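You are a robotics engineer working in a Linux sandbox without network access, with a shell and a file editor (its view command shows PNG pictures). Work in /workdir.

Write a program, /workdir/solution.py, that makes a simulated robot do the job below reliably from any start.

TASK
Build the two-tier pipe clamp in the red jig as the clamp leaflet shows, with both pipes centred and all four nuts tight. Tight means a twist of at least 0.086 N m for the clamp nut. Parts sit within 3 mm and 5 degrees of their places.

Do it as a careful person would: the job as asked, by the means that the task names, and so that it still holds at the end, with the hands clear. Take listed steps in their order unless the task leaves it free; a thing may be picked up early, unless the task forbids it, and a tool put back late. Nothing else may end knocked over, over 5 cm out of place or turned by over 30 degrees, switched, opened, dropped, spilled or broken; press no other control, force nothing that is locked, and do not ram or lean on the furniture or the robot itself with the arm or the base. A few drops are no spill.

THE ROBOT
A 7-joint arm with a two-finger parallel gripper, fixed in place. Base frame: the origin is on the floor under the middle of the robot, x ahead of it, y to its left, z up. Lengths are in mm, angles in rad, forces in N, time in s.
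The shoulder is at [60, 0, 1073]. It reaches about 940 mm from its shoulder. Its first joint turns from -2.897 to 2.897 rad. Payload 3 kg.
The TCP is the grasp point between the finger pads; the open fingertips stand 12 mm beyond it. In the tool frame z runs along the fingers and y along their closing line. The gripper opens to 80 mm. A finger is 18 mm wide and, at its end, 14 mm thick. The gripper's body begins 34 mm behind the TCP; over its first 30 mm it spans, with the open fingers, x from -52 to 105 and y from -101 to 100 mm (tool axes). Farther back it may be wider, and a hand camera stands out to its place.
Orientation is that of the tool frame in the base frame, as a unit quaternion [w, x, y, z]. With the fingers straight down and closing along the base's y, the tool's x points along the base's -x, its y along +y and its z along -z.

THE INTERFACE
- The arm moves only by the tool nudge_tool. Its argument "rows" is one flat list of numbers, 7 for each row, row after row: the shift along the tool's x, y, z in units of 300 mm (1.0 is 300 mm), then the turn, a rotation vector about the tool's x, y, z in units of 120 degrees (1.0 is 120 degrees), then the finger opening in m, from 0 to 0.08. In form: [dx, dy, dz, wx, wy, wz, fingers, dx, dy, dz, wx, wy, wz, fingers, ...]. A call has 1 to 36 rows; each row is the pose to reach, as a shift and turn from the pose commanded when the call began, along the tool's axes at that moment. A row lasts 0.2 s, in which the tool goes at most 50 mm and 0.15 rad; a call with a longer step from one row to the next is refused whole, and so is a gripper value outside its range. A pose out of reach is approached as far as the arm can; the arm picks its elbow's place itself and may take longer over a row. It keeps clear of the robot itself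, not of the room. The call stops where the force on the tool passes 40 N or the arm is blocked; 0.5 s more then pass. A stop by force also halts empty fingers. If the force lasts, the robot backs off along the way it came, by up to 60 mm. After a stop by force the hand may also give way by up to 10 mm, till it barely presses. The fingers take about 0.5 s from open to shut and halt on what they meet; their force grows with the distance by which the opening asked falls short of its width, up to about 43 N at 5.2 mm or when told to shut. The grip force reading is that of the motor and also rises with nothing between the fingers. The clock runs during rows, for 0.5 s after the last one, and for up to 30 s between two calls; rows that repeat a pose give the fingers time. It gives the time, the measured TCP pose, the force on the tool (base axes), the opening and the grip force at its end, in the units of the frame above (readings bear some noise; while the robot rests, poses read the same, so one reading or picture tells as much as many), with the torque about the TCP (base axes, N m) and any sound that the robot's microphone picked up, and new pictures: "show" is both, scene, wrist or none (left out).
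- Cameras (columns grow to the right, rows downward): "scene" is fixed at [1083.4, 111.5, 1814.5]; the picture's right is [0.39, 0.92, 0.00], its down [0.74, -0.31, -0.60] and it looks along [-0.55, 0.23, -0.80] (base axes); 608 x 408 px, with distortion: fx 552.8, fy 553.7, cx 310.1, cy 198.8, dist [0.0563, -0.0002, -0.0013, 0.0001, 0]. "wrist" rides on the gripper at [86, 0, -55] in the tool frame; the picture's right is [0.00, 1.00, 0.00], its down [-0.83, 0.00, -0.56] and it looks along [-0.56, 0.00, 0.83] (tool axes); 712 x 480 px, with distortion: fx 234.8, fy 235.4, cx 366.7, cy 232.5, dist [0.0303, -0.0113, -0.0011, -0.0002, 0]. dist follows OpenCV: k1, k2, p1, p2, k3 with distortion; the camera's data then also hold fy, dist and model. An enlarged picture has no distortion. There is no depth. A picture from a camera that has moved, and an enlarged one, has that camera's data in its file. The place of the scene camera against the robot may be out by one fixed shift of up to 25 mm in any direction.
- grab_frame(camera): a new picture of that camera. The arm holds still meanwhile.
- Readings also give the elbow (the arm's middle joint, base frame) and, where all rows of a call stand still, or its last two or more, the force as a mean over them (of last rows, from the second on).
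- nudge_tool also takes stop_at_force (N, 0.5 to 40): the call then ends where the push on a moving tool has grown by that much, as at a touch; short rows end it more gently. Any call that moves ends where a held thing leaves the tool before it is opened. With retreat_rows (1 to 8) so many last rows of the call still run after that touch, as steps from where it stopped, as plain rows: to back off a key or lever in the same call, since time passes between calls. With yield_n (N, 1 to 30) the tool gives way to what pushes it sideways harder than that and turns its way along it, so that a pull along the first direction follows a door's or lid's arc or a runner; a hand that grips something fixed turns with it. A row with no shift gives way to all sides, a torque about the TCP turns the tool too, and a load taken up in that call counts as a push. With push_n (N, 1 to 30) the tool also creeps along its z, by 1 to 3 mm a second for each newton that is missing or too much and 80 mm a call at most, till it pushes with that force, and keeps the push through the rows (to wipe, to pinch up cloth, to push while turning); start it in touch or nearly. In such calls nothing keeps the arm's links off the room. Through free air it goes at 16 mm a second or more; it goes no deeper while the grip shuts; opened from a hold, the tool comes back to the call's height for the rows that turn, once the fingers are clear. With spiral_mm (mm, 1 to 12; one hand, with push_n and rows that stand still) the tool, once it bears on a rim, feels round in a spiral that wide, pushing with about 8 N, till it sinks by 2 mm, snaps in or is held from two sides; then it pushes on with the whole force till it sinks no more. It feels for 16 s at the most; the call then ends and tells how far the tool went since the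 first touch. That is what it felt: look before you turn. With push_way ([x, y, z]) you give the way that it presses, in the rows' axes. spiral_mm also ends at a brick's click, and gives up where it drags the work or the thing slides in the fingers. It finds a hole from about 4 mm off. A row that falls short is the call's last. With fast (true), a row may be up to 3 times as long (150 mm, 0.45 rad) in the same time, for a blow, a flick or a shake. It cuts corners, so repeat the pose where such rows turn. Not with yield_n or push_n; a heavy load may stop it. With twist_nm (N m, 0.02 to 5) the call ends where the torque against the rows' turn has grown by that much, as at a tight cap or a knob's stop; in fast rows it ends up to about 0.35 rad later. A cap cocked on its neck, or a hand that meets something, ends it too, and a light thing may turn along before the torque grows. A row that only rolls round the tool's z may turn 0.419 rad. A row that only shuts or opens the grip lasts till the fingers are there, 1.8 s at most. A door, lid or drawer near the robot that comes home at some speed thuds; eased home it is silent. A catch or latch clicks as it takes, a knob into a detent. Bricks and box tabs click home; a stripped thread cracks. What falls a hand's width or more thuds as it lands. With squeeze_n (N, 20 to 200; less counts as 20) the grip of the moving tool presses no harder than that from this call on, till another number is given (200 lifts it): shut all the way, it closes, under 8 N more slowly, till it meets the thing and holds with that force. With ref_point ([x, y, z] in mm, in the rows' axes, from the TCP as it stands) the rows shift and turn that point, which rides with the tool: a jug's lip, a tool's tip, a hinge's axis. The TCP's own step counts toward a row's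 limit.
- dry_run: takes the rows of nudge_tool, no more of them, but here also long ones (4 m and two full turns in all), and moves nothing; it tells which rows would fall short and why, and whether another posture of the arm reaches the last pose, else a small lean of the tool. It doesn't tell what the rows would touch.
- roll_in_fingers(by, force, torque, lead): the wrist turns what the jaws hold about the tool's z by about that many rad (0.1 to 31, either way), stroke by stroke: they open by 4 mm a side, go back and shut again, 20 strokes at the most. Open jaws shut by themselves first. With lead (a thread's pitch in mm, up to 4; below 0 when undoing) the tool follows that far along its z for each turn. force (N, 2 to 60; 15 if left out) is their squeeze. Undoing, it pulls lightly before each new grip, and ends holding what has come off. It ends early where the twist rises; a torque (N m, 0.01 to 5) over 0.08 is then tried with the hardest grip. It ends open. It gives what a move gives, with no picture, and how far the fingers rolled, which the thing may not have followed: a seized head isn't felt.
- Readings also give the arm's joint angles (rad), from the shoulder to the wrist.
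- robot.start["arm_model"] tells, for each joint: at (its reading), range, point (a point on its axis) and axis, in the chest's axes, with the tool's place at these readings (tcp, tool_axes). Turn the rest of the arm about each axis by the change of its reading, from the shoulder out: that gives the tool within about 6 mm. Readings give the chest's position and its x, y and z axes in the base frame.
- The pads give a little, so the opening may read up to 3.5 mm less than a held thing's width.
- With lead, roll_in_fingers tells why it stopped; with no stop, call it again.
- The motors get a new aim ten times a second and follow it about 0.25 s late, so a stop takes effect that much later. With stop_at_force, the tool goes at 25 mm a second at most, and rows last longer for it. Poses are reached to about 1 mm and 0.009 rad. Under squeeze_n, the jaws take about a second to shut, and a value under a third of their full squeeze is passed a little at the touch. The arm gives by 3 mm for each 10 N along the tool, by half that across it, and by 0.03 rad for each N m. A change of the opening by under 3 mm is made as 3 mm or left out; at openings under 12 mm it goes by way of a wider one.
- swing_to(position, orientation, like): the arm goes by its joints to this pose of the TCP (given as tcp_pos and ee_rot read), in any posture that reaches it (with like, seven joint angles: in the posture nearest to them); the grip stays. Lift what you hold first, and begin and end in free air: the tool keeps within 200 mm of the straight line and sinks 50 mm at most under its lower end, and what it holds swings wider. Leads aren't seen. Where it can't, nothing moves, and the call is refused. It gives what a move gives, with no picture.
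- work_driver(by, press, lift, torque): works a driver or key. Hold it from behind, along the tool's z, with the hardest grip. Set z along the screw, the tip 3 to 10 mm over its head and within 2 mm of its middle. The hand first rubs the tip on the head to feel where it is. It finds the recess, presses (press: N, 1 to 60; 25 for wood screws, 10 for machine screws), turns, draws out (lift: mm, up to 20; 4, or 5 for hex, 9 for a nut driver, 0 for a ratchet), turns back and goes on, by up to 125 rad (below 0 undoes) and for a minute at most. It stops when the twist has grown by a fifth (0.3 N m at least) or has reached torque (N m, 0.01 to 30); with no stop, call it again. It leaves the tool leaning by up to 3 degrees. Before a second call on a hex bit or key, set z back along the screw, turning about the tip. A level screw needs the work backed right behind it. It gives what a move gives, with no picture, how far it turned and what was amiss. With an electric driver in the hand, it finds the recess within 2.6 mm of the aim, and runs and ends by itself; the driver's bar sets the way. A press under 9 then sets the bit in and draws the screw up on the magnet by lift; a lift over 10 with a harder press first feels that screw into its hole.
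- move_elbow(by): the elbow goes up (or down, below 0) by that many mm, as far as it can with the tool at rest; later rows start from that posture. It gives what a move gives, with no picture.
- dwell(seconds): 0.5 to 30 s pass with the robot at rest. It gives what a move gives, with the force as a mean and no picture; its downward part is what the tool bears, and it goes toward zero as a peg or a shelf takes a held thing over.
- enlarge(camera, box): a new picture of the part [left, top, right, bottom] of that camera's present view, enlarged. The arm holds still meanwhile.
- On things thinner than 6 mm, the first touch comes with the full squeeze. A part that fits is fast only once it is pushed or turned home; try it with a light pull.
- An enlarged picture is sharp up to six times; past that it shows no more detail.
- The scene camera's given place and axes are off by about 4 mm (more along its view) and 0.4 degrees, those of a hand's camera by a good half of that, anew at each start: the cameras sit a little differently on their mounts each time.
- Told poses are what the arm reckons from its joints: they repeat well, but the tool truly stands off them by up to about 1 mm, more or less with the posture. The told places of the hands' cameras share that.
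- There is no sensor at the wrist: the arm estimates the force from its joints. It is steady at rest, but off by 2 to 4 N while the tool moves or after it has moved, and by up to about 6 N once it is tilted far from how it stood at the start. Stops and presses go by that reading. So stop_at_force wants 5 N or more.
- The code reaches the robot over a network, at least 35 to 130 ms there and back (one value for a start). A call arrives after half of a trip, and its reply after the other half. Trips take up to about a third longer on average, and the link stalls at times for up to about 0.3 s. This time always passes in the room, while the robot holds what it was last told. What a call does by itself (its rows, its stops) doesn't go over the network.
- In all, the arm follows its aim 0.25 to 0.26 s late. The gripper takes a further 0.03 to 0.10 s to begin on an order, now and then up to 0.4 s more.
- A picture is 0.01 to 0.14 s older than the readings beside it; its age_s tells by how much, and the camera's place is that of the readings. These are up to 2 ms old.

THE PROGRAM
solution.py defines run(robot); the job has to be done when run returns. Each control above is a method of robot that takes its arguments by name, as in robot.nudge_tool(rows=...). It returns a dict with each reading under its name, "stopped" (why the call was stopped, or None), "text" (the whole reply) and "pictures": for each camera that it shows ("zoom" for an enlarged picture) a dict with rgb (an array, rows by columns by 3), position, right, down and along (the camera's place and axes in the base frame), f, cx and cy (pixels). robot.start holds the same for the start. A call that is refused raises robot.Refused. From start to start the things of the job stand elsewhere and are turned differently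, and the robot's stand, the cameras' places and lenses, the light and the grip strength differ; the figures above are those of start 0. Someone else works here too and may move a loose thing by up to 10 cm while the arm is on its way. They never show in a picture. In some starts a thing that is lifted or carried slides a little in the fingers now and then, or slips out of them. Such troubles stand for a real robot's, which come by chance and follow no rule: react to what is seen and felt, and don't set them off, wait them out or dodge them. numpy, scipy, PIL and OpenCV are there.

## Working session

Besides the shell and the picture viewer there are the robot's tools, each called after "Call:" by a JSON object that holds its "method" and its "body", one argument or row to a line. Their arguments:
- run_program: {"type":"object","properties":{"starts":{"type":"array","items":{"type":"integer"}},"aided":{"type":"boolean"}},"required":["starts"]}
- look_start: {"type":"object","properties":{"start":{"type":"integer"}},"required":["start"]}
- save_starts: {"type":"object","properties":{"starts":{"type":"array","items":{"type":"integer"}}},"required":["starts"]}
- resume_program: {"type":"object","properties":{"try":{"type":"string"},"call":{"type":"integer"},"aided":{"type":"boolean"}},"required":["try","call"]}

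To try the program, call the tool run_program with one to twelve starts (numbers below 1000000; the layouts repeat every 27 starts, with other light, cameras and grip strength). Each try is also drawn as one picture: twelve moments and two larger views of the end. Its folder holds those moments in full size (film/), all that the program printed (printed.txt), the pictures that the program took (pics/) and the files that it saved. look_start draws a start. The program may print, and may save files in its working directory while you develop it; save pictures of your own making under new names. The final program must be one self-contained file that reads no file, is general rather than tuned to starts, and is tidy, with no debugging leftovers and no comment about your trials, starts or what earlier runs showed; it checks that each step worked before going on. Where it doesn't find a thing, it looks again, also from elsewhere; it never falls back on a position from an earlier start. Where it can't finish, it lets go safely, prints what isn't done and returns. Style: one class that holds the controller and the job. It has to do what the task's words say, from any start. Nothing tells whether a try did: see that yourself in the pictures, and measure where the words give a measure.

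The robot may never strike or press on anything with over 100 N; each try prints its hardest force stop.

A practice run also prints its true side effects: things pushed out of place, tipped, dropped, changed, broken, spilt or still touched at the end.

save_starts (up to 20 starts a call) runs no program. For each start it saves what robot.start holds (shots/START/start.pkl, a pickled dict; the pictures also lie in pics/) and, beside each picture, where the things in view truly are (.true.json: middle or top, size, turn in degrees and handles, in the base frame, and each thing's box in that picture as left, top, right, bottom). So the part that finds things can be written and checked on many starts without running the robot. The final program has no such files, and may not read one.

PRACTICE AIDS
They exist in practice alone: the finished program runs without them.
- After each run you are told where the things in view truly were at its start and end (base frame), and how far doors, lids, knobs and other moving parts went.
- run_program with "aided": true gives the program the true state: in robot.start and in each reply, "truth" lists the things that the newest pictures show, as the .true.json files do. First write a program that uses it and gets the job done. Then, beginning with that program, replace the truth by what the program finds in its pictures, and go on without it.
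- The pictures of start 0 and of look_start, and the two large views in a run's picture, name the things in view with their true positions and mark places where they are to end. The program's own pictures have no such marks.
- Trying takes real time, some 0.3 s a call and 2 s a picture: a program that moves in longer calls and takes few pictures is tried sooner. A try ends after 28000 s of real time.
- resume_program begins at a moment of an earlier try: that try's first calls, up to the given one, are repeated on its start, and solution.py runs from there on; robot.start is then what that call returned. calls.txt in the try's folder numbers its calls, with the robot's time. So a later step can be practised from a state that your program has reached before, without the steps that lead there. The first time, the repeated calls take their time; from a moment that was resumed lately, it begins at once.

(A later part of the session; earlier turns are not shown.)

```bash
cd /workdir && cat src/c_vision.py src/d_search.py src/e_hand.py
```

```text
# ---------------------------------------------------------------- pictures and the fitting of shapes to them

def make_view(picture, correction=np.eye(4)):
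    """A picture with its camera; the correction turns the told pose of the camera into the measured one."""
    told = pose(picture["position"], Rotation.from_matrix(
        np.column_stack([picture[axis] for axis in ("right", "down", "along")])).as_matrix())
    rgb = np.ascontiguousarray(picture["rgb"], np.uint8)
    focal = np.array([picture["f"], picture.get("fy", picture["f"])])
    centre = np.array([picture["cx"], picture["cy"]]) - 0.5
    if picture.get("dist") is not None:
        matrix = np.array([[focal[0], 0, centre[0]], [0, focal[1], centre[1]], [0, 0, 1]])
        rgb = cv2.undistort(rgb, matrix, np.array(picture["dist"], float))
    tone = np.log(cv2.GaussianBlur(rgb.astype(np.float32), (0, 0), 0.9) + 40)
    return Record(rgb=rgb, tone=tone, field=edge_field(tone), told=told, camera=told @ correction, focal=focal, centre=centre,
                  size=np.array(rgb.shape[1::-1]), light=np.percentile(rgb[::8, ::8].mean(axis=-1), 60), screens=[])


def project(view, points):
    seen = local(view.camera, points)
    return seen[..., :2] / np.maximum(seen[..., 2:], 1.0) * view.focal + view.centre


def rays(view, pixels):
    plane = (np.asarray(pixels, float) - view.centre) / view.focal
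    return unit(np.concatenate([plane, np.ones_like(plane[..., :1])], axis=-1) @ view.camera[:3, :3].T)


def on_level(view, pixels, height):
    way, eye = rays(view, pixels), view.camera[:3, 3]
    return eye + way * (height - eye[2]) / np.minimum(way[..., 2:], -1e-3)


def in_picture(view, pixels, margin=3):
    return np.all((pixels >= margin) & (pixels < view.size - margin), axis=-1)


def pixels_per_mm(view, point):
    return view.focal[0] / max(local(view.camera, point)[2], 20.0)


def sample(image, pixels):
    return cv2.remap(image, pixels.astype(np.float32), None, cv2.INTER_LINEAR, borderMode=cv2.BORDER_REPLICATE)


def visible_edges(view, shape, frame):
    """The edge points of a shape that the camera can see: their places, pixels and normals in the picture."""
    eye = local(frame, view.camera[:3, 3])
    edges = [shape.edges]
    for a, b, radius in shape.rods:
        axis = unit(np.subtract(b, a))
        out = eye - a - (eye - a) @ axis * axis
        near = min(radius / max(norm(out), 1e-6), 1.0)
        for side in (1, -1):
            offset = radius * (near * unit(out) + side * np.sqrt(1 - near ** 2) * np.cross(axis, unit(out)))
            edges.append(line(a + offset, b + offset))
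    edges = np.vstack(edges)
    steps = np.array([0.7, 1.5, 3, 5, 8, 12, 18, 26, 36])[:, None, None]
    edges = edges[shape.distance(edges[:, :3] + steps * unit(eye - edges[:, :3])).min(axis=0) > -0.05]
    points, ways = apply(frame, edges[:, :3]), edges[:, 3:] @ frame[:3, :3].T
    pixels = project(view, points)
    keep = in_picture(view, pixels)
    if view.screens:
        steps = np.array([1, 3, 6, 10, 15, 21, 28, 36, 45, 55, 66, 78])[:, None, None]
        path = points + steps * unit(view.camera[:3, 3] - points)
        for screen in view.screens:
            within = local(screen.frame, path)
            near = np.all(np.abs(within) < screen.shape.half, axis=-1)
            if near.any():
                keep[np.nonzero(near)[1][screen.shape.distance(within[near]) < 0]] = False
    along = unit(project(view, points + 0.1 * ways) - pixels)
    return points[keep], pixels[keep], along[keep, ::-1] * (1, -1)


def find_edges(view, pixels, normals, reach):
    """For each pixel, the offset along its normal to the likeliest edge in the picture, and how sure that is."""
    span = int(np.ceil(reach)) + 2
    offsets = np.arange(-span, span + 1)
    across = pixels[:, None] + offsets[:, None] * normals[:, None]
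    along = normals[:, None, ::-1] * (1, -1)
    profile = sum(sample(view.tone, across + k * along) for k in (-2, -1, 0, 1, 2)) / 5
    change = profile[:, 2:] - profile[:, :-2]
    grey = change.mean(axis=-1)
    slope = np.hypot(grey, norm(change - grey[..., None]))
    before, middle, after = slope[:, :-2], slope[:, 1:-1], slope[:, 2:]
    sure = np.where((middle >= before) & (middle > after), middle ** 2 / (middle ** 2 + 0.025 ** 2), 0)
    merit = sure * middle ** 0.25 * np.exp(-0.5 * (offsets[2:-2] / (0.8 * reach)) ** 2)
    best = np.arange(len(pixels)), merit.argmax(axis=1)
    bend = np.minimum(before[best] - 2 * middle[best] + after[best], -1e-9)
    return offsets[2:-2][best[1]] + np.clip(0.5 * (before[best] - after[best]) / bend, -0.5, 0.5), sure[best]


def robust_step(jacobian, offset, sure, reach, stiffness, pull):
    """Least squares that disregards stray edges; the stiffness holds the step toward the pull."""
    step = np.zeros(jacobian.shape[1])
    for share in (1.0, 0.6, 0.4, 0.3, 0.3):
        weight = sure / (1 + ((offset - jacobian @ step) / max(share * reach, 1.0)) ** 2) ** 2
        weighted = jacobian.T * (weight / (reach / 2) ** 2)
        step = np.linalg.solve(weighted @ jacobian + stiffness, weighted @ offset + stiffness @ pull)
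    return step


def nudged(frame, step):
    return pose(frame[:3, 3] + step[:3], turn(step[3:]) @ frame[:3, :3])


# How freely a fit may shift (mm) and turn (rad) a pose along and about x, y and z.
FREE = (10, 10, 10, 0.3, 0.3, 0.3)
LEVEL = (10, 10, 10, 0.0003, 0.0003, 0.3)
RESTING = (10, 10, 0.05, 0.0003, 0.0003, 0.3)
STANDING = (10, 10, 1, 0.001, 0.001, 0.3)
GRIPPED = (10, 1, 10, 0.03, 0.3, 0.03)


def edge_field(tone):
    """The direction of the edge at each pixel, as a doubled angle; its length nears 1 at a clear edge."""
    dx, dy = (cv2.Sobel(tone, cv2.CV_32F, *order, scale=1 / 8) for order in ((1, 0), (0, 1)))
    xx, yy, xy = ((a * b).mean(axis=-1) for a, b in ((dx, dx), (dy, dy), (dx, dy)))
    return np.dstack([xx - yy, 2 * xy]) / (xx + yy + 0.015 ** 2)[..., None]


def likeness(view, shape, frame):
    """The share of a shape's edges that the picture bears out, with much weight on their worst direction."""
    _, pixels, normals = visible_edges(view, shape, frame)
    if len(pixels) < 12:
        return 0.0
    reach = max(2.0, 0.5 * pixels_per_mm(view, frame[:3, 3]))
    offset, sure = find_edges(view, pixels, normals, reach)
    found = unit(sample(view.field, (pixels + offset[:, None] * normals)[None])[0])
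    nx, ny = normals.T
    parallel = np.maximum(found[:, 0] * (nx * nx - ny * ny) + found[:, 1] * 2 * nx * ny, 0) ** 2
    match = sure * parallel * np.exp(-0.5 * (offset / (0.6 * reach)) ** 2)
    worst = linalg.eigvalsh((normals.T * match) @ normals, normals.T @ normals + 0.5 * np.eye(2))[0]
    return float(np.sqrt(max(worst, 0) * match.mean()))


def fit(view, shape, guess, slack=FREE, reaches=(3, 2, 1.2, 0.7, 0.4, 0.3)):
    """The pose near the guess whose edges match the picture best, and its likeness."""
    frame, stiffness = guess, np.diag(1 / np.square(slack))
    for reach_mm in reaches:
        points, pixels, normals = visible_edges(view, shape, frame)
        if len(points) < 12:
            return guess, 0.0
        reach = np.clip(reach_mm * pixels_per_mm(view, frame[:3, 3]), 2.0, 40.0)
        offset, sure = find_edges(view, pixels, normals, reach)
        seen = local(view.camera, points)
        lateral = normals * view.focal / seen[:, 2:]
        slope = np.column_stack([lateral, -np.sum(lateral * seen[:, :2], axis=1) / seen[:, 2]]) @ view.camera[:3, :3].T
        jacobian = np.hstack([slope, np.cross(points - frame[:3, 3], slope)])
        pull = np.r_[guess[:3, 3] - frame[:3, 3], turn_vector(guess[:3, :3] @ frame[:3, :3].T)]
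        frame = nudged(frame, robust_step(jacobian, offset, sure, reach, stiffness, pull))
    return frame, likeness(view, shape, frame)


def best_fit(view, shape, guesses, **options):
    return max((fit(view, shape, guess, **options) for guess in guesses), key=lambda found: found[1])


# ---------------------------------------------------------------- finding things in a picture

def tints(rgb):
    """How reddish and how yellowish colours are, whatever their brightness."""
    tone = np.log(np.asarray(rgb, np.float32) + 8)
    return tone[..., :2] - tone[..., 1:]


def has_colour(rgb, colour):
    low, high = TINT_RANGES[colour]
    return np.all((tints(rgb) > low) & (tints(rgb) < high), axis=-1)


TINT_RANGES = {"red": ((0.33, -0.25), (2, 0.17)), "wood": ((0.06, 0.15), (0.42, 0.45)),
               "gold": ((-0.1, 0.42), (0.4, 1.5)), "green": ((-2, 0.1), (-0.2, 1.5)),
               "black": ((-0.2, -0.22), (0.12, 0.13)), "steel": ((-0.2, -0.22), (0.12, 0.13))}


def looks_like(view, shape, frame):
    """Whether the picture shows the part's colour there; a large steel part must also stand out all round."""
    cube = np.stack(np.meshgrid(*[np.linspace(-0.96, 0.96, 15)] * 3), axis=-1).reshape(-1, 3) * shape.half
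    corner = np.r_[shape.half[:2] + 10, shape.face]
    ring = mirrored([line(corner * start, corner, 8) for start in ((0, 1, 1), (1, 0, 1))])[:, :3]
    pixels = [project(view, apply(frame, points)) for points in (cube[shape.distance(cube) < -0.8], ring)]
    if min(in_picture(view, some).mean() for some in pixels) < 0.3:
        return False
    inside, around = (sample(view.rgb, some[in_picture(view, some)][None])[0] + 1.0 for some in pixels)
    colour = np.median(inside, axis=0)
    shade = colour.mean() / view.light
    stands_out = shape is NUT or np.mean(norm(np.log(around / colour)) > 0.15) > 0.65
    neutral = {"black": shade < 0.95, "steel": shade > 0.6 and stands_out}
    return has_colour(colour, shape.colour) and neutral.get(shape.colour, True)


def level_grid(low, high, cell, height):
    x, y = np.meshgrid(*(np.arange(a, b, cell) for a, b in zip(low[:2], high[:2])))
    return np.stack([x, y, np.full_like(x, height, float)], axis=-1)


def rectangle(points):
    """The least level rectangle round some points: its pose, with x along its length, and its two sizes."""
    middle, sizes, degrees = cv2.minAreaRect(points[:, :2].astype(np.float32))
    yaw = np.radians(degrees) + (np.pi / 2 if sizes[0] < sizes[1] else 0)
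    return pose((*middle, points[0, 2]), turn(Z * yaw)), max(sizes), min(sizes)


def red_patches(view):
    """Rough poses for the jig: red patches, those amid wood first, as far away as their size tells."""
    smooth = cv2.GaussianBlur(view.rgb, (0, 0), 1.2)
    labels, _ = ndimage.label(ndimage.binary_opening(has_colour(smooth, "red")))
    found = []
    for label in np.flatnonzero(np.bincount(labels.ravel()) > 300)[1:]:
        patch = labels == label
        around = ndimage.binary_dilation(patch, iterations=int(np.sqrt(patch.sum()) / 5)) & ~patch
        wooden = has_colour(smooth[around], "wood").mean()
        eye = view.camera[:3, 3]
        frame, length, width = rectangle(on_level(view, np.argwhere(patch)[:, ::-1], eye[2] - 1000))
        if wooden > 0.3 and 0.4 < width / length < 0.85:
            scale = 2.02 * np.sqrt(JIG.half[0] * JIG.half[1] / (length * width))
            found.append((wooden, pose(eye + (frame[:3, 3] - eye) * scale, frame[:3, :3])))
    return [frame for _, frame in sorted(found, key=lambda patch: -patch[0])]


def board_around(view, jig):
    """The pose of the wooden board under the jig, and its likeness."""
    grid = level_grid(jig[:3, 3] - 450, jig[:3, 3] + 450, 2, jig[2, 3] - JIG.half[2])
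    pixels = project(view, grid)
    wood = has_colour(sample(cv2.GaussianBlur(view.rgb, (0, 0), 1), pixels), "wood") & in_picture(view, pixels)
    labels, patches = ndimage.label(ndimage.binary_opening(wood, iterations=2))
    if not patches:
        return jig, 0.0
    near = np.bincount(labels[norm(grid - jig[:3, 3]) < 150], minlength=patches + 1)
    near[0] = 0
    top = rectangle(grid[near[labels] >= 0.15 * near.max()])[0]
    guesses = [top @ pose((x, y, -BOARD.half[2])) for x, y in product((0, -25, 25), (0, -15, 15))]
    return best_fit(view, BOARD, guesses, slack=RESTING, reaches=(14, 9, 6, 4, 3))


def outline_matches(view, shape, ground, lie=np.eye(3), most=10):
    """The poses in which a shape that lies like this on the ground matches the picture's edges best."""
    flat, rise = lie[2, 2] > 0.99, np.abs(lie[2]) @ shape.half
    face = shape.face if flat else rise / 2
    above = Record(camera=pose(Z * 400, np.diag([1, -1, -1])), focal=1, centre=9, size=18, screens=[])
    points, _, normals = visible_edges(above, shape, pose(rotation=lie))
    on_face = np.abs(points[:, 2] - face) < 13
    points, angles = points[on_face], -np.arctan2(*normals[on_face].T[::-1])

    fine, coarse, height = 0.75, int(np.ceil(shape.half.max() / 25)), ground + rise + face
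    seen, eye = on_level(view, CORNERS[::2, :2].clip(0) * view.size, height), view.camera[:3, 3]
    grid = level_grid(np.maximum(seen.min(axis=0), eye - 450), np.minimum(seen.max(axis=0), eye + 450), fine, height)
    if min(grid.shape[:2]) < 20:
        return []
    pixels = project(view, grid)
    field = edge_field(sample(view.tone, pixels)) * in_picture(view, pixels)[..., None]
    field, grid = cv2.GaussianBlur(field, (0, 0), 0.5 * coarse)[::coarse, ::coarse], grid[::coarse, ::coarse]
    points = points / (fine * coarse)
    rim = int(norm(points[:, :2]).max()) + 2
    field = np.pad(field, ((rim, rim), (rim, rim), (0, 0)))

    period = shape.period if flat else 2 * np.pi
    yaws, scores = np.linspace(0, period, int(period * rim / 2.6) + 1, endpoint=False), []
    for yaw in yaws:
        stencil = np.zeros((2 * rim + 1, 2 * rim + 1, 2), np.float32)
        columns, rows, _ = np.rint(points @ turn(Z * yaw).T + rim).astype(int).T
        np.add.at(stencil, (rows, columns), np.column_stack([np.cos(2 * (angles + yaw)), np.sin(2 * (angles + yaw))]))
        scores.append(cv2.matchTemplate(field, stencil / len(points), cv2.TM_CCORR))
    best = np.max(scores, axis=0)
    peaks = np.argwhere((best == ndimage.maximum_filter(best, 15)) & (best > 0.22))
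    matches = []
    for peak in sorted(map(tuple, peaks), key=lambda peak: -best[peak])[:most]:
        slant = np.eye(3) if flat or shape is not NUT else swing(Z, unit(eye - grid[peak]))
        yaw = yaws[np.argmax([score[peak] for score in scores])]
        matches.append(pose(grid[peak] - Z * face, slant @ turn(Z * yaw) @ lie))
    return matches


OVERTURNED, ON_SIDE, LEANING = turn(Y * np.pi), turn(Y * np.pi / 2), turn(Y * 0.9)
GOOD_FIT, FAIR_FIT, POOR_FIT = 0.72, 0.45, 0.25


def upright(shape, frame, up=Z):
    """Of the poses in which a part looks the same, the one whose z is nearest to up."""
    if shape.round:
        return frame @ pose(rotation=turn(X * np.arctan2(-up @ frame[:3, 1], up @ frame[:3, 2])))
    return frame if shape.sided or frame[:3, 2] @ up > 0 else frame @ pose(rotation=OVERTURNED)


def levelled(frame):
    """The nearest pose that has one of its axes plumb."""
    axis = frame[:3, np.abs(frame[2, :3]).argmax()]
    return pose(frame[:3, 3], swing(axis * np.sign(axis[2]), Z) @ frame[:3, :3])


def settle(view, shape, guess):
    """Fits a part from a rough guess: it may lie the other way up, higher or lower, or lean on something."""
    reaches = np.array((3, 2, 1.2, 0.7, 0.4)) * (0.6 if shape is NUT else 1)
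    guess, sight = upright(shape, guess), unit(view.camera[:3, 3] - guess[:3, 3])
    other = OVERTURNED if shape is GREEN or shape is BLACK else turn(Z * np.pi / 6) if shape is NUT else None
    lies = [guess] if other is None else [guess, guess @ pose(rotation=other)]
    starts = [shifted(lie, sight * rise) for lie in lies for rise in (0, -9, 9)]
    level = best_fit(view, shape, map(levelled, starts), slack=LEVEL, reaches=reaches)
    leaning = best_fit(view, shape, [level[0]] + lies, reaches=reaches)
    if 0.17 < leaning[1] and max(level[1], leaning[1]) < GOOD_FIT and shape.half.max() < 40:
        leans = [turn(Z * (yaw_of(guess) + k * np.pi / 4)) @ X * (0.5 if shape is NUT else 0.3) for k in range(8)]
        starts = [pose(leaning[0][:3, 3], turn(lean) @ lie[:3, :3]) for lie in lies for lean in leans]
        leaning = fit(view, shape, best_fit(view, shape, starts + [leaning[0]], reaches=reaches)[0], reaches=reaches)
    frame, match = leaning if leaning[1] > level[1] + 0.06 else level
    return upright(shape, frame), match


CELL, MAP_HALF = 2.0, np.array((640, 440))


def clutter_heights(views, board, things):
    """A map about the board of how high unknown things may stand over the bench, going by their outlines.

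    Bare ground is what is plain and joins the board. Whatever stands behind the board may rise like a propped sheet.
    """
    cells = level_grid(-MAP_HALF, MAP_HALF, CELL, -BOARD.half[2])
    outside = (np.abs(cells[..., :2]) - BOARD.half[:2]).max(axis=-1)
    seen, unknown = np.zeros((2, *outside.shape), bool)
    for view in views:
        busy = cv2.dilate((norm(cv2.GaussianBlur(view.field, (0, 0), 1.5)) > 0.45).astype(np.uint8), np.ones((5, 5)))
        for thing in things:
            outline = project(view, apply(thing.frame, CORNERS * (thing.shape.half + (8, 8, 0))))
            cv2.fillConvexPoly(busy, cv2.convexHull(outline.astype(np.int32)), 0)
        pixels = project(view, apply(board, cells))
        shown = in_picture(view, pixels)
        plain = shown & ((sample(busy, pixels) == 0) | (outside < 12))
        labels, _ = ndimage.label(ndimage.binary_opening(plain, iterations=2))
        seen |= shown
        unknown |= shown & ~np.isin(labels, labels[(outside < 0) & (labels > 0)])
    unknown = ndimage.binary_opening((unknown | ~seen) & (outside > 0), iterations=3)
    depth = ndimage.distance_transform_edt(unknown) * CELL
    heights = np.minimum(8 + depth, np.where(cells[..., 1] < -BOARD.half[1], 10, 70)) * unknown
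    behind = ndimage.binary_opening(unknown, iterations=8) & (cells[..., 1] > BOARD.half[1])
    sheet = 2.2 * CELL * np.cumsum(np.maximum.accumulate(ndimage.maximum_filter(behind, 13)), axis=0)
    return np.maximum(heights, np.minimum(sheet, 280))


# ---------------------------------------------------------------- the hand

DOWN = np.diag([-1.0, 1, -1])
WIDE_OPEN, RELEASE, STAND_OFF = 80.0, 10, 45.0
HAND_BODY = [((-21, -102, -76), (21, 102, -33)), ((-26, -102, -76), (26, 102, -48)),
             ((-32, -102, -112), (32, 102, -72)), ((-53, -17, -88), (-26, 17, -44)),
             ((67, -23, -92), (119, 23, -41)), ((25, -8, -100), (80, 8, -61)), ((-56, -56, -190), (56, 56, -110))]


def hand_pose(position, heading, lean=(0, 0, 0)):
    return pose(position, turn(lean) @ turn(Z * heading) @ DOWN)


def box_surface(low, high, step):
    axes = [np.linspace(a, b, int((b - a) / step) + 2) for a, b in zip(low, high)]
    points = np.stack(np.meshgrid(*axes), axis=-1).reshape(-1, 3)
    return points[np.any((points == low) | (points == high), axis=1)]


@lru_cache(maxsize=None)
def hand_shape(opening):
    """The hand as points on its surface, to keep it clear, and its fingers as a solid that hides things."""
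    inner = opening / 2
    finger = [((-6, inner, 9), (6, inner + 13, 12)), ((-9, inner, -6), (9, inner + 14, 9.5)),
              ((-10, inner + 8, -16), (10, inner + 21, -6)), ((-11, inner + 13, -34), (11, inner + 28, -16))]
    side = np.vstack([box_surface(*box, 3.5) for box in finger])

    def distance(points):
        return np.min([box_distance(quarter(points), np.add(a, b) / 2, np.subtract(b, a) / 2 + 1) for a, b in finger],
                      axis=0)

    return Record(half=np.array([12, inner + 29, 35]), distance=distance,
                  points=np.vstack([side, side * (1, -1, 1)] + [box_surface(*box, 7) for box in HAND_BODY]))


def finger_marks():
    """The edges of the wide open fingers that face the hand camera."""
    ends = [((8.5, 49.5, -4.5), (8.5, 49.5, 9.5)), ((8.5, 54.35, -4.5), (8.5, 54.35, 9.5)),
            ((8.5, 42, 10), (8.5, 54, 10)), ((-8.5, 41.6, -5.4), (-8.5, 47.6, -5.4)),
            ((8, 48.05, -5.4), (-8, 48.05, -5.4))]
    edges = np.vstack([line(a, b, 0.6) for a, b in ends])
    return Record(edges=np.vstack([edges, edges * (1, -1, 1, 1, -1, 1)]), rods=[],
                  distance=lambda points: np.ones(points.shape[:-1]))


def thing_at(shape, frame, match=1.0):
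    return Record(shape=shape, frame=frame, match=match)


def corners(shape, frame, margin=0.0):
    return apply(frame, CORNERS * (shape.half + margin))


def underside(shape, frame):
    return apply(frame, shape.edges[:, :3])[:, 2].min()


def gaps(points, things, enough=8.0):
    """How near the points come to each of the things, as far as that is less than enough."""
    result = []
    for thing in things:
        extent = np.abs(thing.frame[:3, :3]) @ thing.shape.half + enough
        near = points[points[:, 2] < thing.frame[2, 3] + extent[2]]
        near = near[np.all(np.abs(near - thing.frame[:3, 3]) < extent, axis=1)]
        result.append(thing.shape.distance(local(thing.frame, near)).min() if len(near) else enough)
    return np.minimum(result, enough)


def grasps(shape, frame, up):
    """Ways to take a part: the tool's pose, the width held, the angle off the part's top and a cost."""
    for point, closing, width, cost in shape.grips:
        across = frame[:3, :3] @ closing
        if abs(across[2]) > 0.75:
            continue
        plumb = unit(across * across[2] - Z)
        ways = [turn(across * pitch) @ plumb for pitch in np.linspace(-0.8, 0.8, 9)]
        square = unit(np.cross(across, frame[:3, 0])) if shape.round else -frame[:3, :3] @ up
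        square = -square if shape.round and square[2] > 0 else square
        for way, side, depth in product([square] + [way for way in ways if way @ square < 0.998], (1, -1),
                                        (4, 6, 8.5, 10.5)):
            if way[2] < -0.6:
                askew, lean = np.arccos(np.clip([way @ square, -way[2]], -1, 1))
                rotation = np.column_stack([np.cross(side * across, way), side * across, way])
                yield Record(tool=pose(apply(frame, point) - way * depth, rotation), width=width, askew=askew,
                             cost=cost + 3 * askew + 2 * lean + abs(depth - 5) / 4)


# ---------------------------------------------------------------- the leaflet

def leaflet_steps():
    """The parts that go on the stud plate, in order, each with its place in the stud plate's frame."""
    steps, level = [], -43.0
    for shell, pipe, plate in ((GREEN, THICK_PIPE, SPACER), (BLACK, THIN_PIPE, COVER)):
        for shape, rotation in ((shell, np.eye(3)), (pipe, np.eye(3)), (shell, OVERTURNED), (plate, np.eye(3))):
            half = 0 if shape.round else shape.half[2]
            places = (0,) if shape.round else (STUD_X, -STUD_X)
            steps += [thing_at(shape, pose((x, 0, level + half), rotation)) for x in places]
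            level += 2 * half
    return steps + [thing_at(NUT, pose((x, y, level + NUT.half[2]))) for x, y in STUDS]


STEPS = [thing_at(STUD_PLATE, np.eye(4))] + leaflet_steps()
KINDS = [STUD_PLATE, GREEN, BLACK, SPACER, COVER, THICK_PIPE, THIN_PIPE, NUT]
IN_JIG = pose(Z * 55)
# The blocks that some parts are laid out on or between: the offset along the part's x and the half sizes.
SUPPORTS = {SPACER.name: [(0, (6, 30, 8))], COVER.name: [(0, (6, 30, 8))],
            STUD_PLATE.name: [(x, (12, 28, 10)) for x in (45, -45)],
            **{pipe.name: [(x, (10, pipe.half[1] + 9, 8)) for x in (63, -63)] for pipe in (THICK_PIPE, THIN_PIPE)}}
THREAD_PITCH, NUT_TRAVEL, NUT_TORQUE = 1.5, 7.3, 0.15
```

```bash
cd /workdir && sed -n 1,330p src/f_job.py
```

```text
class ClampBuilder:
    """Drives the arm and does the job. A step that goes wrong raises RuntimeError and is tried anew."""

    def __init__(self, robot):
        self.robot = robot
        self.read(robot.start)
        self.aim, self.opening = self.tool, WIDE_OPEN
        self.shoulder = np.add(robot.start["chest position"], robot.start["arm_model"]["point"][0])
        self.wide = make_view(robot.start["pictures"]["wrist"])
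        self.mount, self.correction = inverse(self.tool) @ self.wide.told, np.eye(4)
        self.jig = self.board = self.clamp = self.clutter = self.held = None
        self.loose, self.supports, self.built, self.spoilt_grasps = [], [], [], []

    # ------------------------------------------------------------ moving

    def read(self, reply):
        w, *xyz = reply["ee_rot"]
        self.reply, self.tool = reply, pose(reply["tcp_pos"], Rotation.from_quat([*xyz, w]).as_matrix())
        return reply["stopped"]

    def bearing(self, point):
        return np.arctan2(*(point - self.shoulder)[1::-1])

    def wrist_turn(self, tool):
        """How far the last joint stands from its middle, roughly."""
        return wrap(yaw_of(tool[:3, :3] @ DOWN) - self.bearing(tool[:3, 3]) - np.pi / 4)

    def wrist_pose(self, position, wrist_turn, lean=(0, 0, 0)):
        return hand_pose(position, wrist_turn + self.bearing(position) + np.pi / 4, lean)

    def strain(self, tool):
        """A cost that grows toward the limits of the arm, and is infinite past them."""
        x, y, z = local(tool, self.shoulder)
        stretch, turned = np.hypot(z + 207, np.hypot(x, y) - 88), abs(self.wrist_turn(tool))
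        wrist_out = norm((apply(tool, -207 * Z) - self.shoulder)[:2])
        if stretch > 714 or turned > 2.65 or wrist_out < 240:
            return np.inf
        return max(stretch - 690, 0) / 10 + 5 * max(turned - 2.3, 0) + max(290 - wrist_out, 0) / 20

    def effort(self, tool):
        return self.strain(tool) + 0.3 * abs(self.wrist_turn(tool) - self.wrist_turn(self.aim))

    def between(self, a, b, step=45.0):
        """Poses along the straight way from a to b, with the wrist turning the way its range allows."""
        ends = [(tool[:3, 3], self.wrist_turn(tool), turn_vector(swing(Z, -tool[:3, 2]))) for tool in (a, b)]
        for rows in count(int(apart(a, b)[0] / step) + 1):
            path = [self.wrist_pose(*(p + (q - p) * row / rows for p, q in zip(*ends))) for row in range(rows + 1)]
            if all(apart(*pair)[1] < 0.147 for pair in zip(path, path[1:])):
                return path[1:]

    def send(self, path, **options):
        """Runs along the poses; tells why it stopped early, if it did."""
        for first in range(0, len(path), 20):
            stretch = path[first:first + 20]
            steps = [inverse(self.aim) @ tool for tool in stretch]
            rows = [np.r_[step[:3, 3] / 300, turn_vector(step[:3, :3]) / np.radians(120), self.opening / 1000]
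                    for step in steps]
            stopped = self.read(self.robot.nudge_tool(rows=np.ravel(rows).tolist(), **options))
            if stopped or "push_n" in options or np.any(apart(self.tool, stretch[-1]) > np.array((5, 0.05))):
                self.aim = self.tool
                return stopped or "the arm fell short"
            self.aim = stretch[-1]
        return None

    def move(self, *targets, step=45.0):
        path = [tool for a, b in zip((self.aim, *targets), targets) for tool in self.between(a, b, step)]
        stopped = self.send(path)
        if stopped:
            raise RuntimeError(stopped)

    def move_exactly(self, target):
        self.move(target)
        for _ in range(3):
            if np.all(apart(self.tool, target) < np.array((0.4, 0.006))):
                break
            self.move(target @ inverse(self.tool) @ self.aim)

    def feel_way(self, target, force=8.0):
        """Moves gently till the target or a touch; tells by how much the hand stayed short."""
        self.send(self.between(self.aim, target, 5.0), stop_at_force=force)
        return max(local(self.tool, target[:3, 3])[2], 0.0)

    def set_fingers(self, opening, **options):
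        self.opening = opening
        self.send([self.aim], **options)

    def outline(self, tool):
        """Points on the hand and on what it holds."""
        if self.held is None:
            return apply(tool, hand_shape(round(self.opening)).points)
        load = apply(self.held.frame, self.held.shape.edges[:, :3])
        return apply(tool, np.vstack([hand_shape(self.held.width).points, load]))

    def raised(self, tool):
        """The pose, lifted till the hand and its load pass over everything on the board, and kept within reach."""
        top = max(corners(thing.shape, thing.frame)[:, 2].max() for thing in self.things())
        tool = shifted(tool, Z * max(top + 18 - self.outline(tool)[:, 2].min(), 0))
        inward = turn(Z * self.bearing(tool[:3, 3])) @ -X
        return min((shifted(tool, inward * back) for back in range(0, 60, 5)), key=lambda at: self.strain(at) == np.inf)

    def travel(self, target):
        """Goes up, across and down; the hand turns where it has the most room."""
        if self.board is None:
            return self.move(target)
        up, over = self.raised(self.aim), self.raised(target)
        middle = np.r_[self.board.frame[:2, 3], max(up[2, 3], over[2, 3])]
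        routes = [[up, over]] + [[up, *(self.raised(self.carried(end, place)) for end in (up, over)), over]
                                 for place in (up[:3, 3], over[:3, 3], middle)]

        def risk(route):
            path = [tool for pair in zip(route, route[1:]) for tool in self.between(*pair)[::2]]
            return max(self.intrusion(self.outline(tool)) + 1000 * (self.strain(tool) == np.inf) for tool in path) // 5

        stops = [self.aim, *(routes[0] if risk(routes[0]) == 0 else min(routes, key=risk)), target]
        return self.move(*[a for a, b in zip(stops[1:], stops[2:]) if not np.allclose(a, b)], target)

    def carried(self, tool, position):
        """The same pose of the wrist at another place."""
        return pose(position, turn(Z * (self.bearing(position) - self.bearing(tool[:3, 3]))) @ tool[:3, :3])

    # ------------------------------------------------------------ keeping clear

    def assembly(self):
        return [self.jig] + [thing_at(step.shape, self.clamp @ step.frame) for step in self.built]

    def things(self):
        return [self.board] + self.assembly() + self.loose + self.supports

    def ground(self, point):
        """The height of the board or the bench under a point."""
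        on_board = np.all(np.abs(local(self.board.frame, point)[:2]) < BOARD.half[:2])
        return self.board.frame[2, 3] + BOARD.half[2] * (1 if on_board else -1)

    def intrusion(self, points):
        """How deep the points reach into the space that unknown things may fill."""
        if self.clutter is None:
            return 0.0
        within = local(self.board.frame, points)
        cells = np.clip((within[:, :2] + MAP_HALF) / CELL, 0, np.array(self.clutter.shape[::-1]) - 1).astype(int)
        heights = self.clutter[cells[:, 1], cells[:, 0]]
        return np.max((heights + 5 - within[:, 2] - BOARD.half[2]) * (heights > 0), initial=0.0)

    def crowding(self, points, things):
        """A cost that grows as the points near things, and is infinite where they are well inside one."""
        near = np.append(gaps(points, things), min(points[:, 2].min() - self.board.frame[2, 3] + BOARD.half[2], 8))
        if near.min() < -2:
            return np.inf
        return np.sum(3 / np.maximum(near, 0.5) - 3 / 8 + 10 * np.maximum(0.5 - near, 0)) + 0.3 * self.intrusion(points)

    # ------------------------------------------------------------ looking

    def look(self, points, screens=()):
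        """An enlarged picture of the hand camera that takes in the points."""
        self.wide.camera, size = self.tool @ self.mount @ self.correction, self.wide.size
        pixels = np.clip(project(self.wide, points), 0, size)
        low, high = pixels.min(axis=0), pixels.max(axis=0)
        span = size * np.clip(max((high - low) / size), 1 / 6, 1)
        corner = np.clip((low + high - span) / 2, 0, size - span)
        reply = self.robot.enlarge(camera="wrist", box=np.r_[corner, corner + span].astype(int).tolist())
        view = make_view(reply["pictures"]["zoom"], self.correction)
        view.screens = [thing_at(hand_shape(round(self.reply["finger_gap"])), self.tool), *screens]
        return view

    def look_at(self, shape, frame, margin=8.0, screens=()):
        return self.look(corners(shape, frame, margin), screens)

    def view_from_above(self, point, distance=300.0, headings=np.arange(12) * np.pi / 6):
        """Brings the camera as squarely over a point as the arm and the surroundings allow."""
        outward, options = turn(Z * self.bearing(point)) @ X, []
        for heading, lean, slant in product(headings, np.arange(-1, 5) * 0.2, (0, 0.15, 0.3, -0.15, -0.3)):
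            rotation = hand_pose(point, heading, np.cross(outward, Z) * lean)[:3, :3]
            sight, rotation = unit(rotation[:, 2] + slant * outward), rotation @ turn(Y * 0.22)
            tool = pose(point - distance * sight - rotation @ self.mount[:3, 3], rotation)
            if -0.32 < sight @ rotation[:, 0] < -0.12 and self.strain(tool) < np.inf:
                cost = 10 * np.arccos(-sight[2]) + self.effort(tool) + 0.1 * self.intrusion(self.outline(tool))
                options.append((cost, tool))
        if not options:
            raise RuntimeError("no view of that place is within reach")
        self.travel(min(options, key=lambda option: option[0])[1])

    def calibrate_camera(self):
        """Learns how the camera sits on the hand from where it sees the fingers."""
        self.set_fingers(WIDE_OPEN)
        for _ in range(4):
            view = self.look(apply(self.tool, CORNERS * (14, 62, 16)))
            view.screens = []
            guesses = [self.tool @ pose(shift) for shift in product((0, -4, 4), (0, -3, 3), (0, -4, 4, -8, 8))]
            seen, match = best_fit(view, finger_marks(), guesses, slack=(5, 5, 5, 0.002, 0.002, 0.002))
            if match > 0.6:
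                self.correction = inverse(view.told) @ self.tool @ inverse(seen) @ view.camera
                return
            self.move(self.wrist_pose(self.aim[:3, 3] + 10 * Z, wrap(self.wrist_turn(self.aim) + 0.8, 4.0)))
        raise RuntimeError("the hand camera does not show the fingers")

    def find_jig(self):
        """Follows up red patches in both cameras, from one place of the hand after another."""
        home = self.aim
        for swung in (0, 0.6, -0.6, 1.2, -1.2):
            self.move(self.carried(home, self.shoulder + turn(Z * swung) @ (home[:3, 3] - self.shoulder)))
            for camera, correction in (("scene", np.eye(4)), ("wrist", self.correction)):
                view = make_view(self.robot.grab_frame(camera=camera)["pictures"][camera], correction)
                for patch in red_patches(view)[:2]:
                    if norm((patch[:3, 3] - self.shoulder)[:2]) < 850 and self.confirm_jig(patch, home[2, 3]):
                        return
        raise RuntimeError("the red jig is not to be seen")

    def confirm_jig(self, patch, least_height):
        across = yaw_of(patch) + np.array((1, -1)) * np.pi / 2
        self.view_from_above(patch[:3, 3], max(least_height + 90 - patch[2, 3], 380), across)
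        whole = make_view(self.robot.grab_frame(camera="wrist")["pictures"]["wrist"], self.correction)
        for rough in red_patches(whole)[:2]:
            view = self.look_at(JIG, rough, 25)
            guesses = [shifted(rough, (rough[:3, 3] - view.camera[:3, 3]) * share) for share in np.arange(-3, 4) * 0.04]
            frame, match = best_fit(view, JIG, guesses, slack=LEVEL, reaches=(6, 4, 3, 2, 1.2, 0.7, 0.5))
            board, board_match = board_around(whole, frame)
            if match > FAIR_FIT and board_match > 0.35:
                self.jig, self.board = thing_at(JIG, frame), thing_at(BOARD, board)
                if local(board, self.shoulder)[1] > 0:
                    self.board.frame = board @ pose(rotation=turn(Z * np.pi))
                return True
        return False

    def missing(self, shape):
        needed = sum(step.shape is shape for step in STEPS[len(self.built):])
        return needed - sum(thing.shape is shape for thing in self.loose)

    def explained(self, shape, frame):
        """Whether a known thing takes up the room that a part in this pose would need."""
        core = apply(frame, shape.edges[:, :3] * (0.8, 0.8, 0.5) if shape is not STUD_PLATE else shape.edges[:, :3])
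        return any(np.mean(box_distance(local(thing.frame, core), 0, thing.shape.half) < 0) > 0.25
                   for thing in self.loose + self.assembly()[2:] if thing.shape is not STUD_PLATE or shape is STUD_PLATE)

    def discover(self, view, shape, lie=np.eye(3), rise=0.0):
        """Adds the parts of one kind that a picture shows, each confirmed in a closer picture."""
        bench = self.board.frame[2, 3] - BOARD.half[2]
        for guess in outline_matches(view, shape, bench + 7 + rise, lie):
            if self.explained(shape, guess) or not looks_like(view, shape, guess):
                continue
            frame, match = settle(view, shape, guess)
            if match < 0.33 or self.explained(shape, frame):
                continue
            close = self.look_at(shape, frame, 14, self.assembly())
            frame, match = settle(close, shape, frame)
            whole = in_picture(close, project(close, apply(frame, shape.edges[:, :3]))).mean() > 0.9
            if (match > FAIR_FIT and whole and -12 < underside(shape, frame) - bench < 45 + rise
                    and looks_like(close, shape, frame) and not self.explained(shape, frame)):
                self.loose.append(thing_at(shape, frame, match))

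    def picture_of_area(self, point):
        along = yaw_of(self.board.frame) + np.array((1, -1)) * np.pi / 2
        self.view_from_above(point, headings=along)
        return self.look(point + CORNERS * (165, 122, 0) @ self.board.frame[:3, :3].T, self.assembly())

    def areas(self, columns=(-290, 0, 290), rows=(115, -105)):
        return [apply(self.board.frame, (x, y, 0)) for turn_back, y in enumerate(rows)
                for x in columns[::-1 if turn_back % 2 else 1]]

    def survey(self):
        """Finds the parts, what they rest on, and what else stands around the board."""
        views = []
        for point in self.areas():
            views.append(self.picture_of_area(point))
            for shape in KINDS:
                if self.missing(shape) > 0 or shape is NUT:
                    self.discover(views[-1], shape)
        self.clutter = clutter_heights(views, self.board.frame, self.loose)
        for thing in self.loose:
            base = pose((*thing.frame[:2, 3], self.ground(thing.frame[:3, 3])), turn(Z * yaw_of(thing.frame)))
            self.supports += [thing_at(block_shape("support", half), base @ pose(X * x))
                              for x, half in SUPPORTS.get(thing.shape.name, ())]

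    def search(self, shape, near):
        """Looks for a missing part: first round a place, then everywhere, and however it may have come to lie."""
        if self.opening < WIDE_OPEN:
            self.move(self.raised(self.aim))
            self.set_fingers(WIDE_OPEN)
        lies = [np.eye(3)] + [ON_SIDE] * (shape.half.max() < 40) + [LEANING] * (shape is NUT)
        near, known = np.r_[near[:2], self.board.frame[2, 3]], len(self.loose)
        places = [near] + sorted(self.areas(), key=lambda point: norm(point - near))
        for point in places + [self.jig.frame[:3, 3]] + self.areas((-400, -140, 140, 400), (-150, 0, 170)):
            try:
                view = self.picture_of_area(point)
            except RuntimeError:
                continue
            on_clamp = self.built and norm((point - self.jig.frame[:3, 3])[:2]) < 100
            for rise, lie in product((0, 30, 60, 85, 110) if on_clamp else (0,), lies):
                self.discover(view, shape, lie, rise)
                if len(self.loose) > known:
                    return
        raise RuntimeError(f"a {shape.name} is not to be found")

    def measure_clamp(self):
        """Measures the jig anew, or the stud plate once it is in; tells whether it is still where it was."""
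        load = [] if self.held is None else [thing_at(self.held.shape, self.tool @ self.held.frame)]
        shape, frame = (STUD_PLATE, self.clamp) if self.built else (JIG, self.jig.frame)
        screens = load + self.assembly()[2:] + [self.jig] * bool(self.built)
        top = apply(frame, CORNERS * (60, 32, 14) + Z * 38) if self.built else corners(JIG, frame, 4)
        view = self.look(top, screens)
        found, match = fit(view, shape, frame, STANDING)
        if match < GOOD_FIT:
            guesses = [found] + [shifted(frame, (x, y, 0)) for x, y in product((-4, 0, 4), repeat=2)]
            found, match = best_fit(view, shape, guesses, slack=STANDING)
        if match > 0.4:
            self.place_clamp(found if self.built else found @ IN_JIG)
        return match > 0.4

    def place_clamp(self, frame):
        self.clamp = levelled(frame)
        self.jig.frame = self.clamp @ inverse(IN_JIG)

    def find_clamp(self):
        """Finds the jig again, with what is built in it, after it has been moved."""
        view = self.picture_of_area(self.jig.frame[:3, 3])
        view.screens, before = view.screens[:1], self.clamp
        guesses = [guess @ IN_JIG for guess in outline_matches(view, JIG, underside(JIG, self.jig.frame), most=3)]
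        if self.built:
            tips = Record(**{**vars(STUD_PLATE), "face": STUD_PLATE.half[2], "half": np.array((24, 24, 48))})
            guesses += outline_matches(view, tips, underside(STUD_PLATE, before), most=3)
        for guess in [before] + guesses:
            self.place_clamp(pose(guess[:3, 3], turn(Z * wrap(yaw_of(guess) - yaw_of(before), np.pi)) @ before[:3, :3]))
            if self.measure_clamp():
                return
        self.place_clamp(before)
        raise RuntimeError("the jig is not to be seen where it stood")

    def measure_load(self):
        """Measures how the held part sits in the fingers."""
        held = self.held
        if abs(self.reply["finger_gap"] - held.width + 1) > 3.5:
            raise RuntimeError(f"the {held.shape.name} has left the fingers")
```

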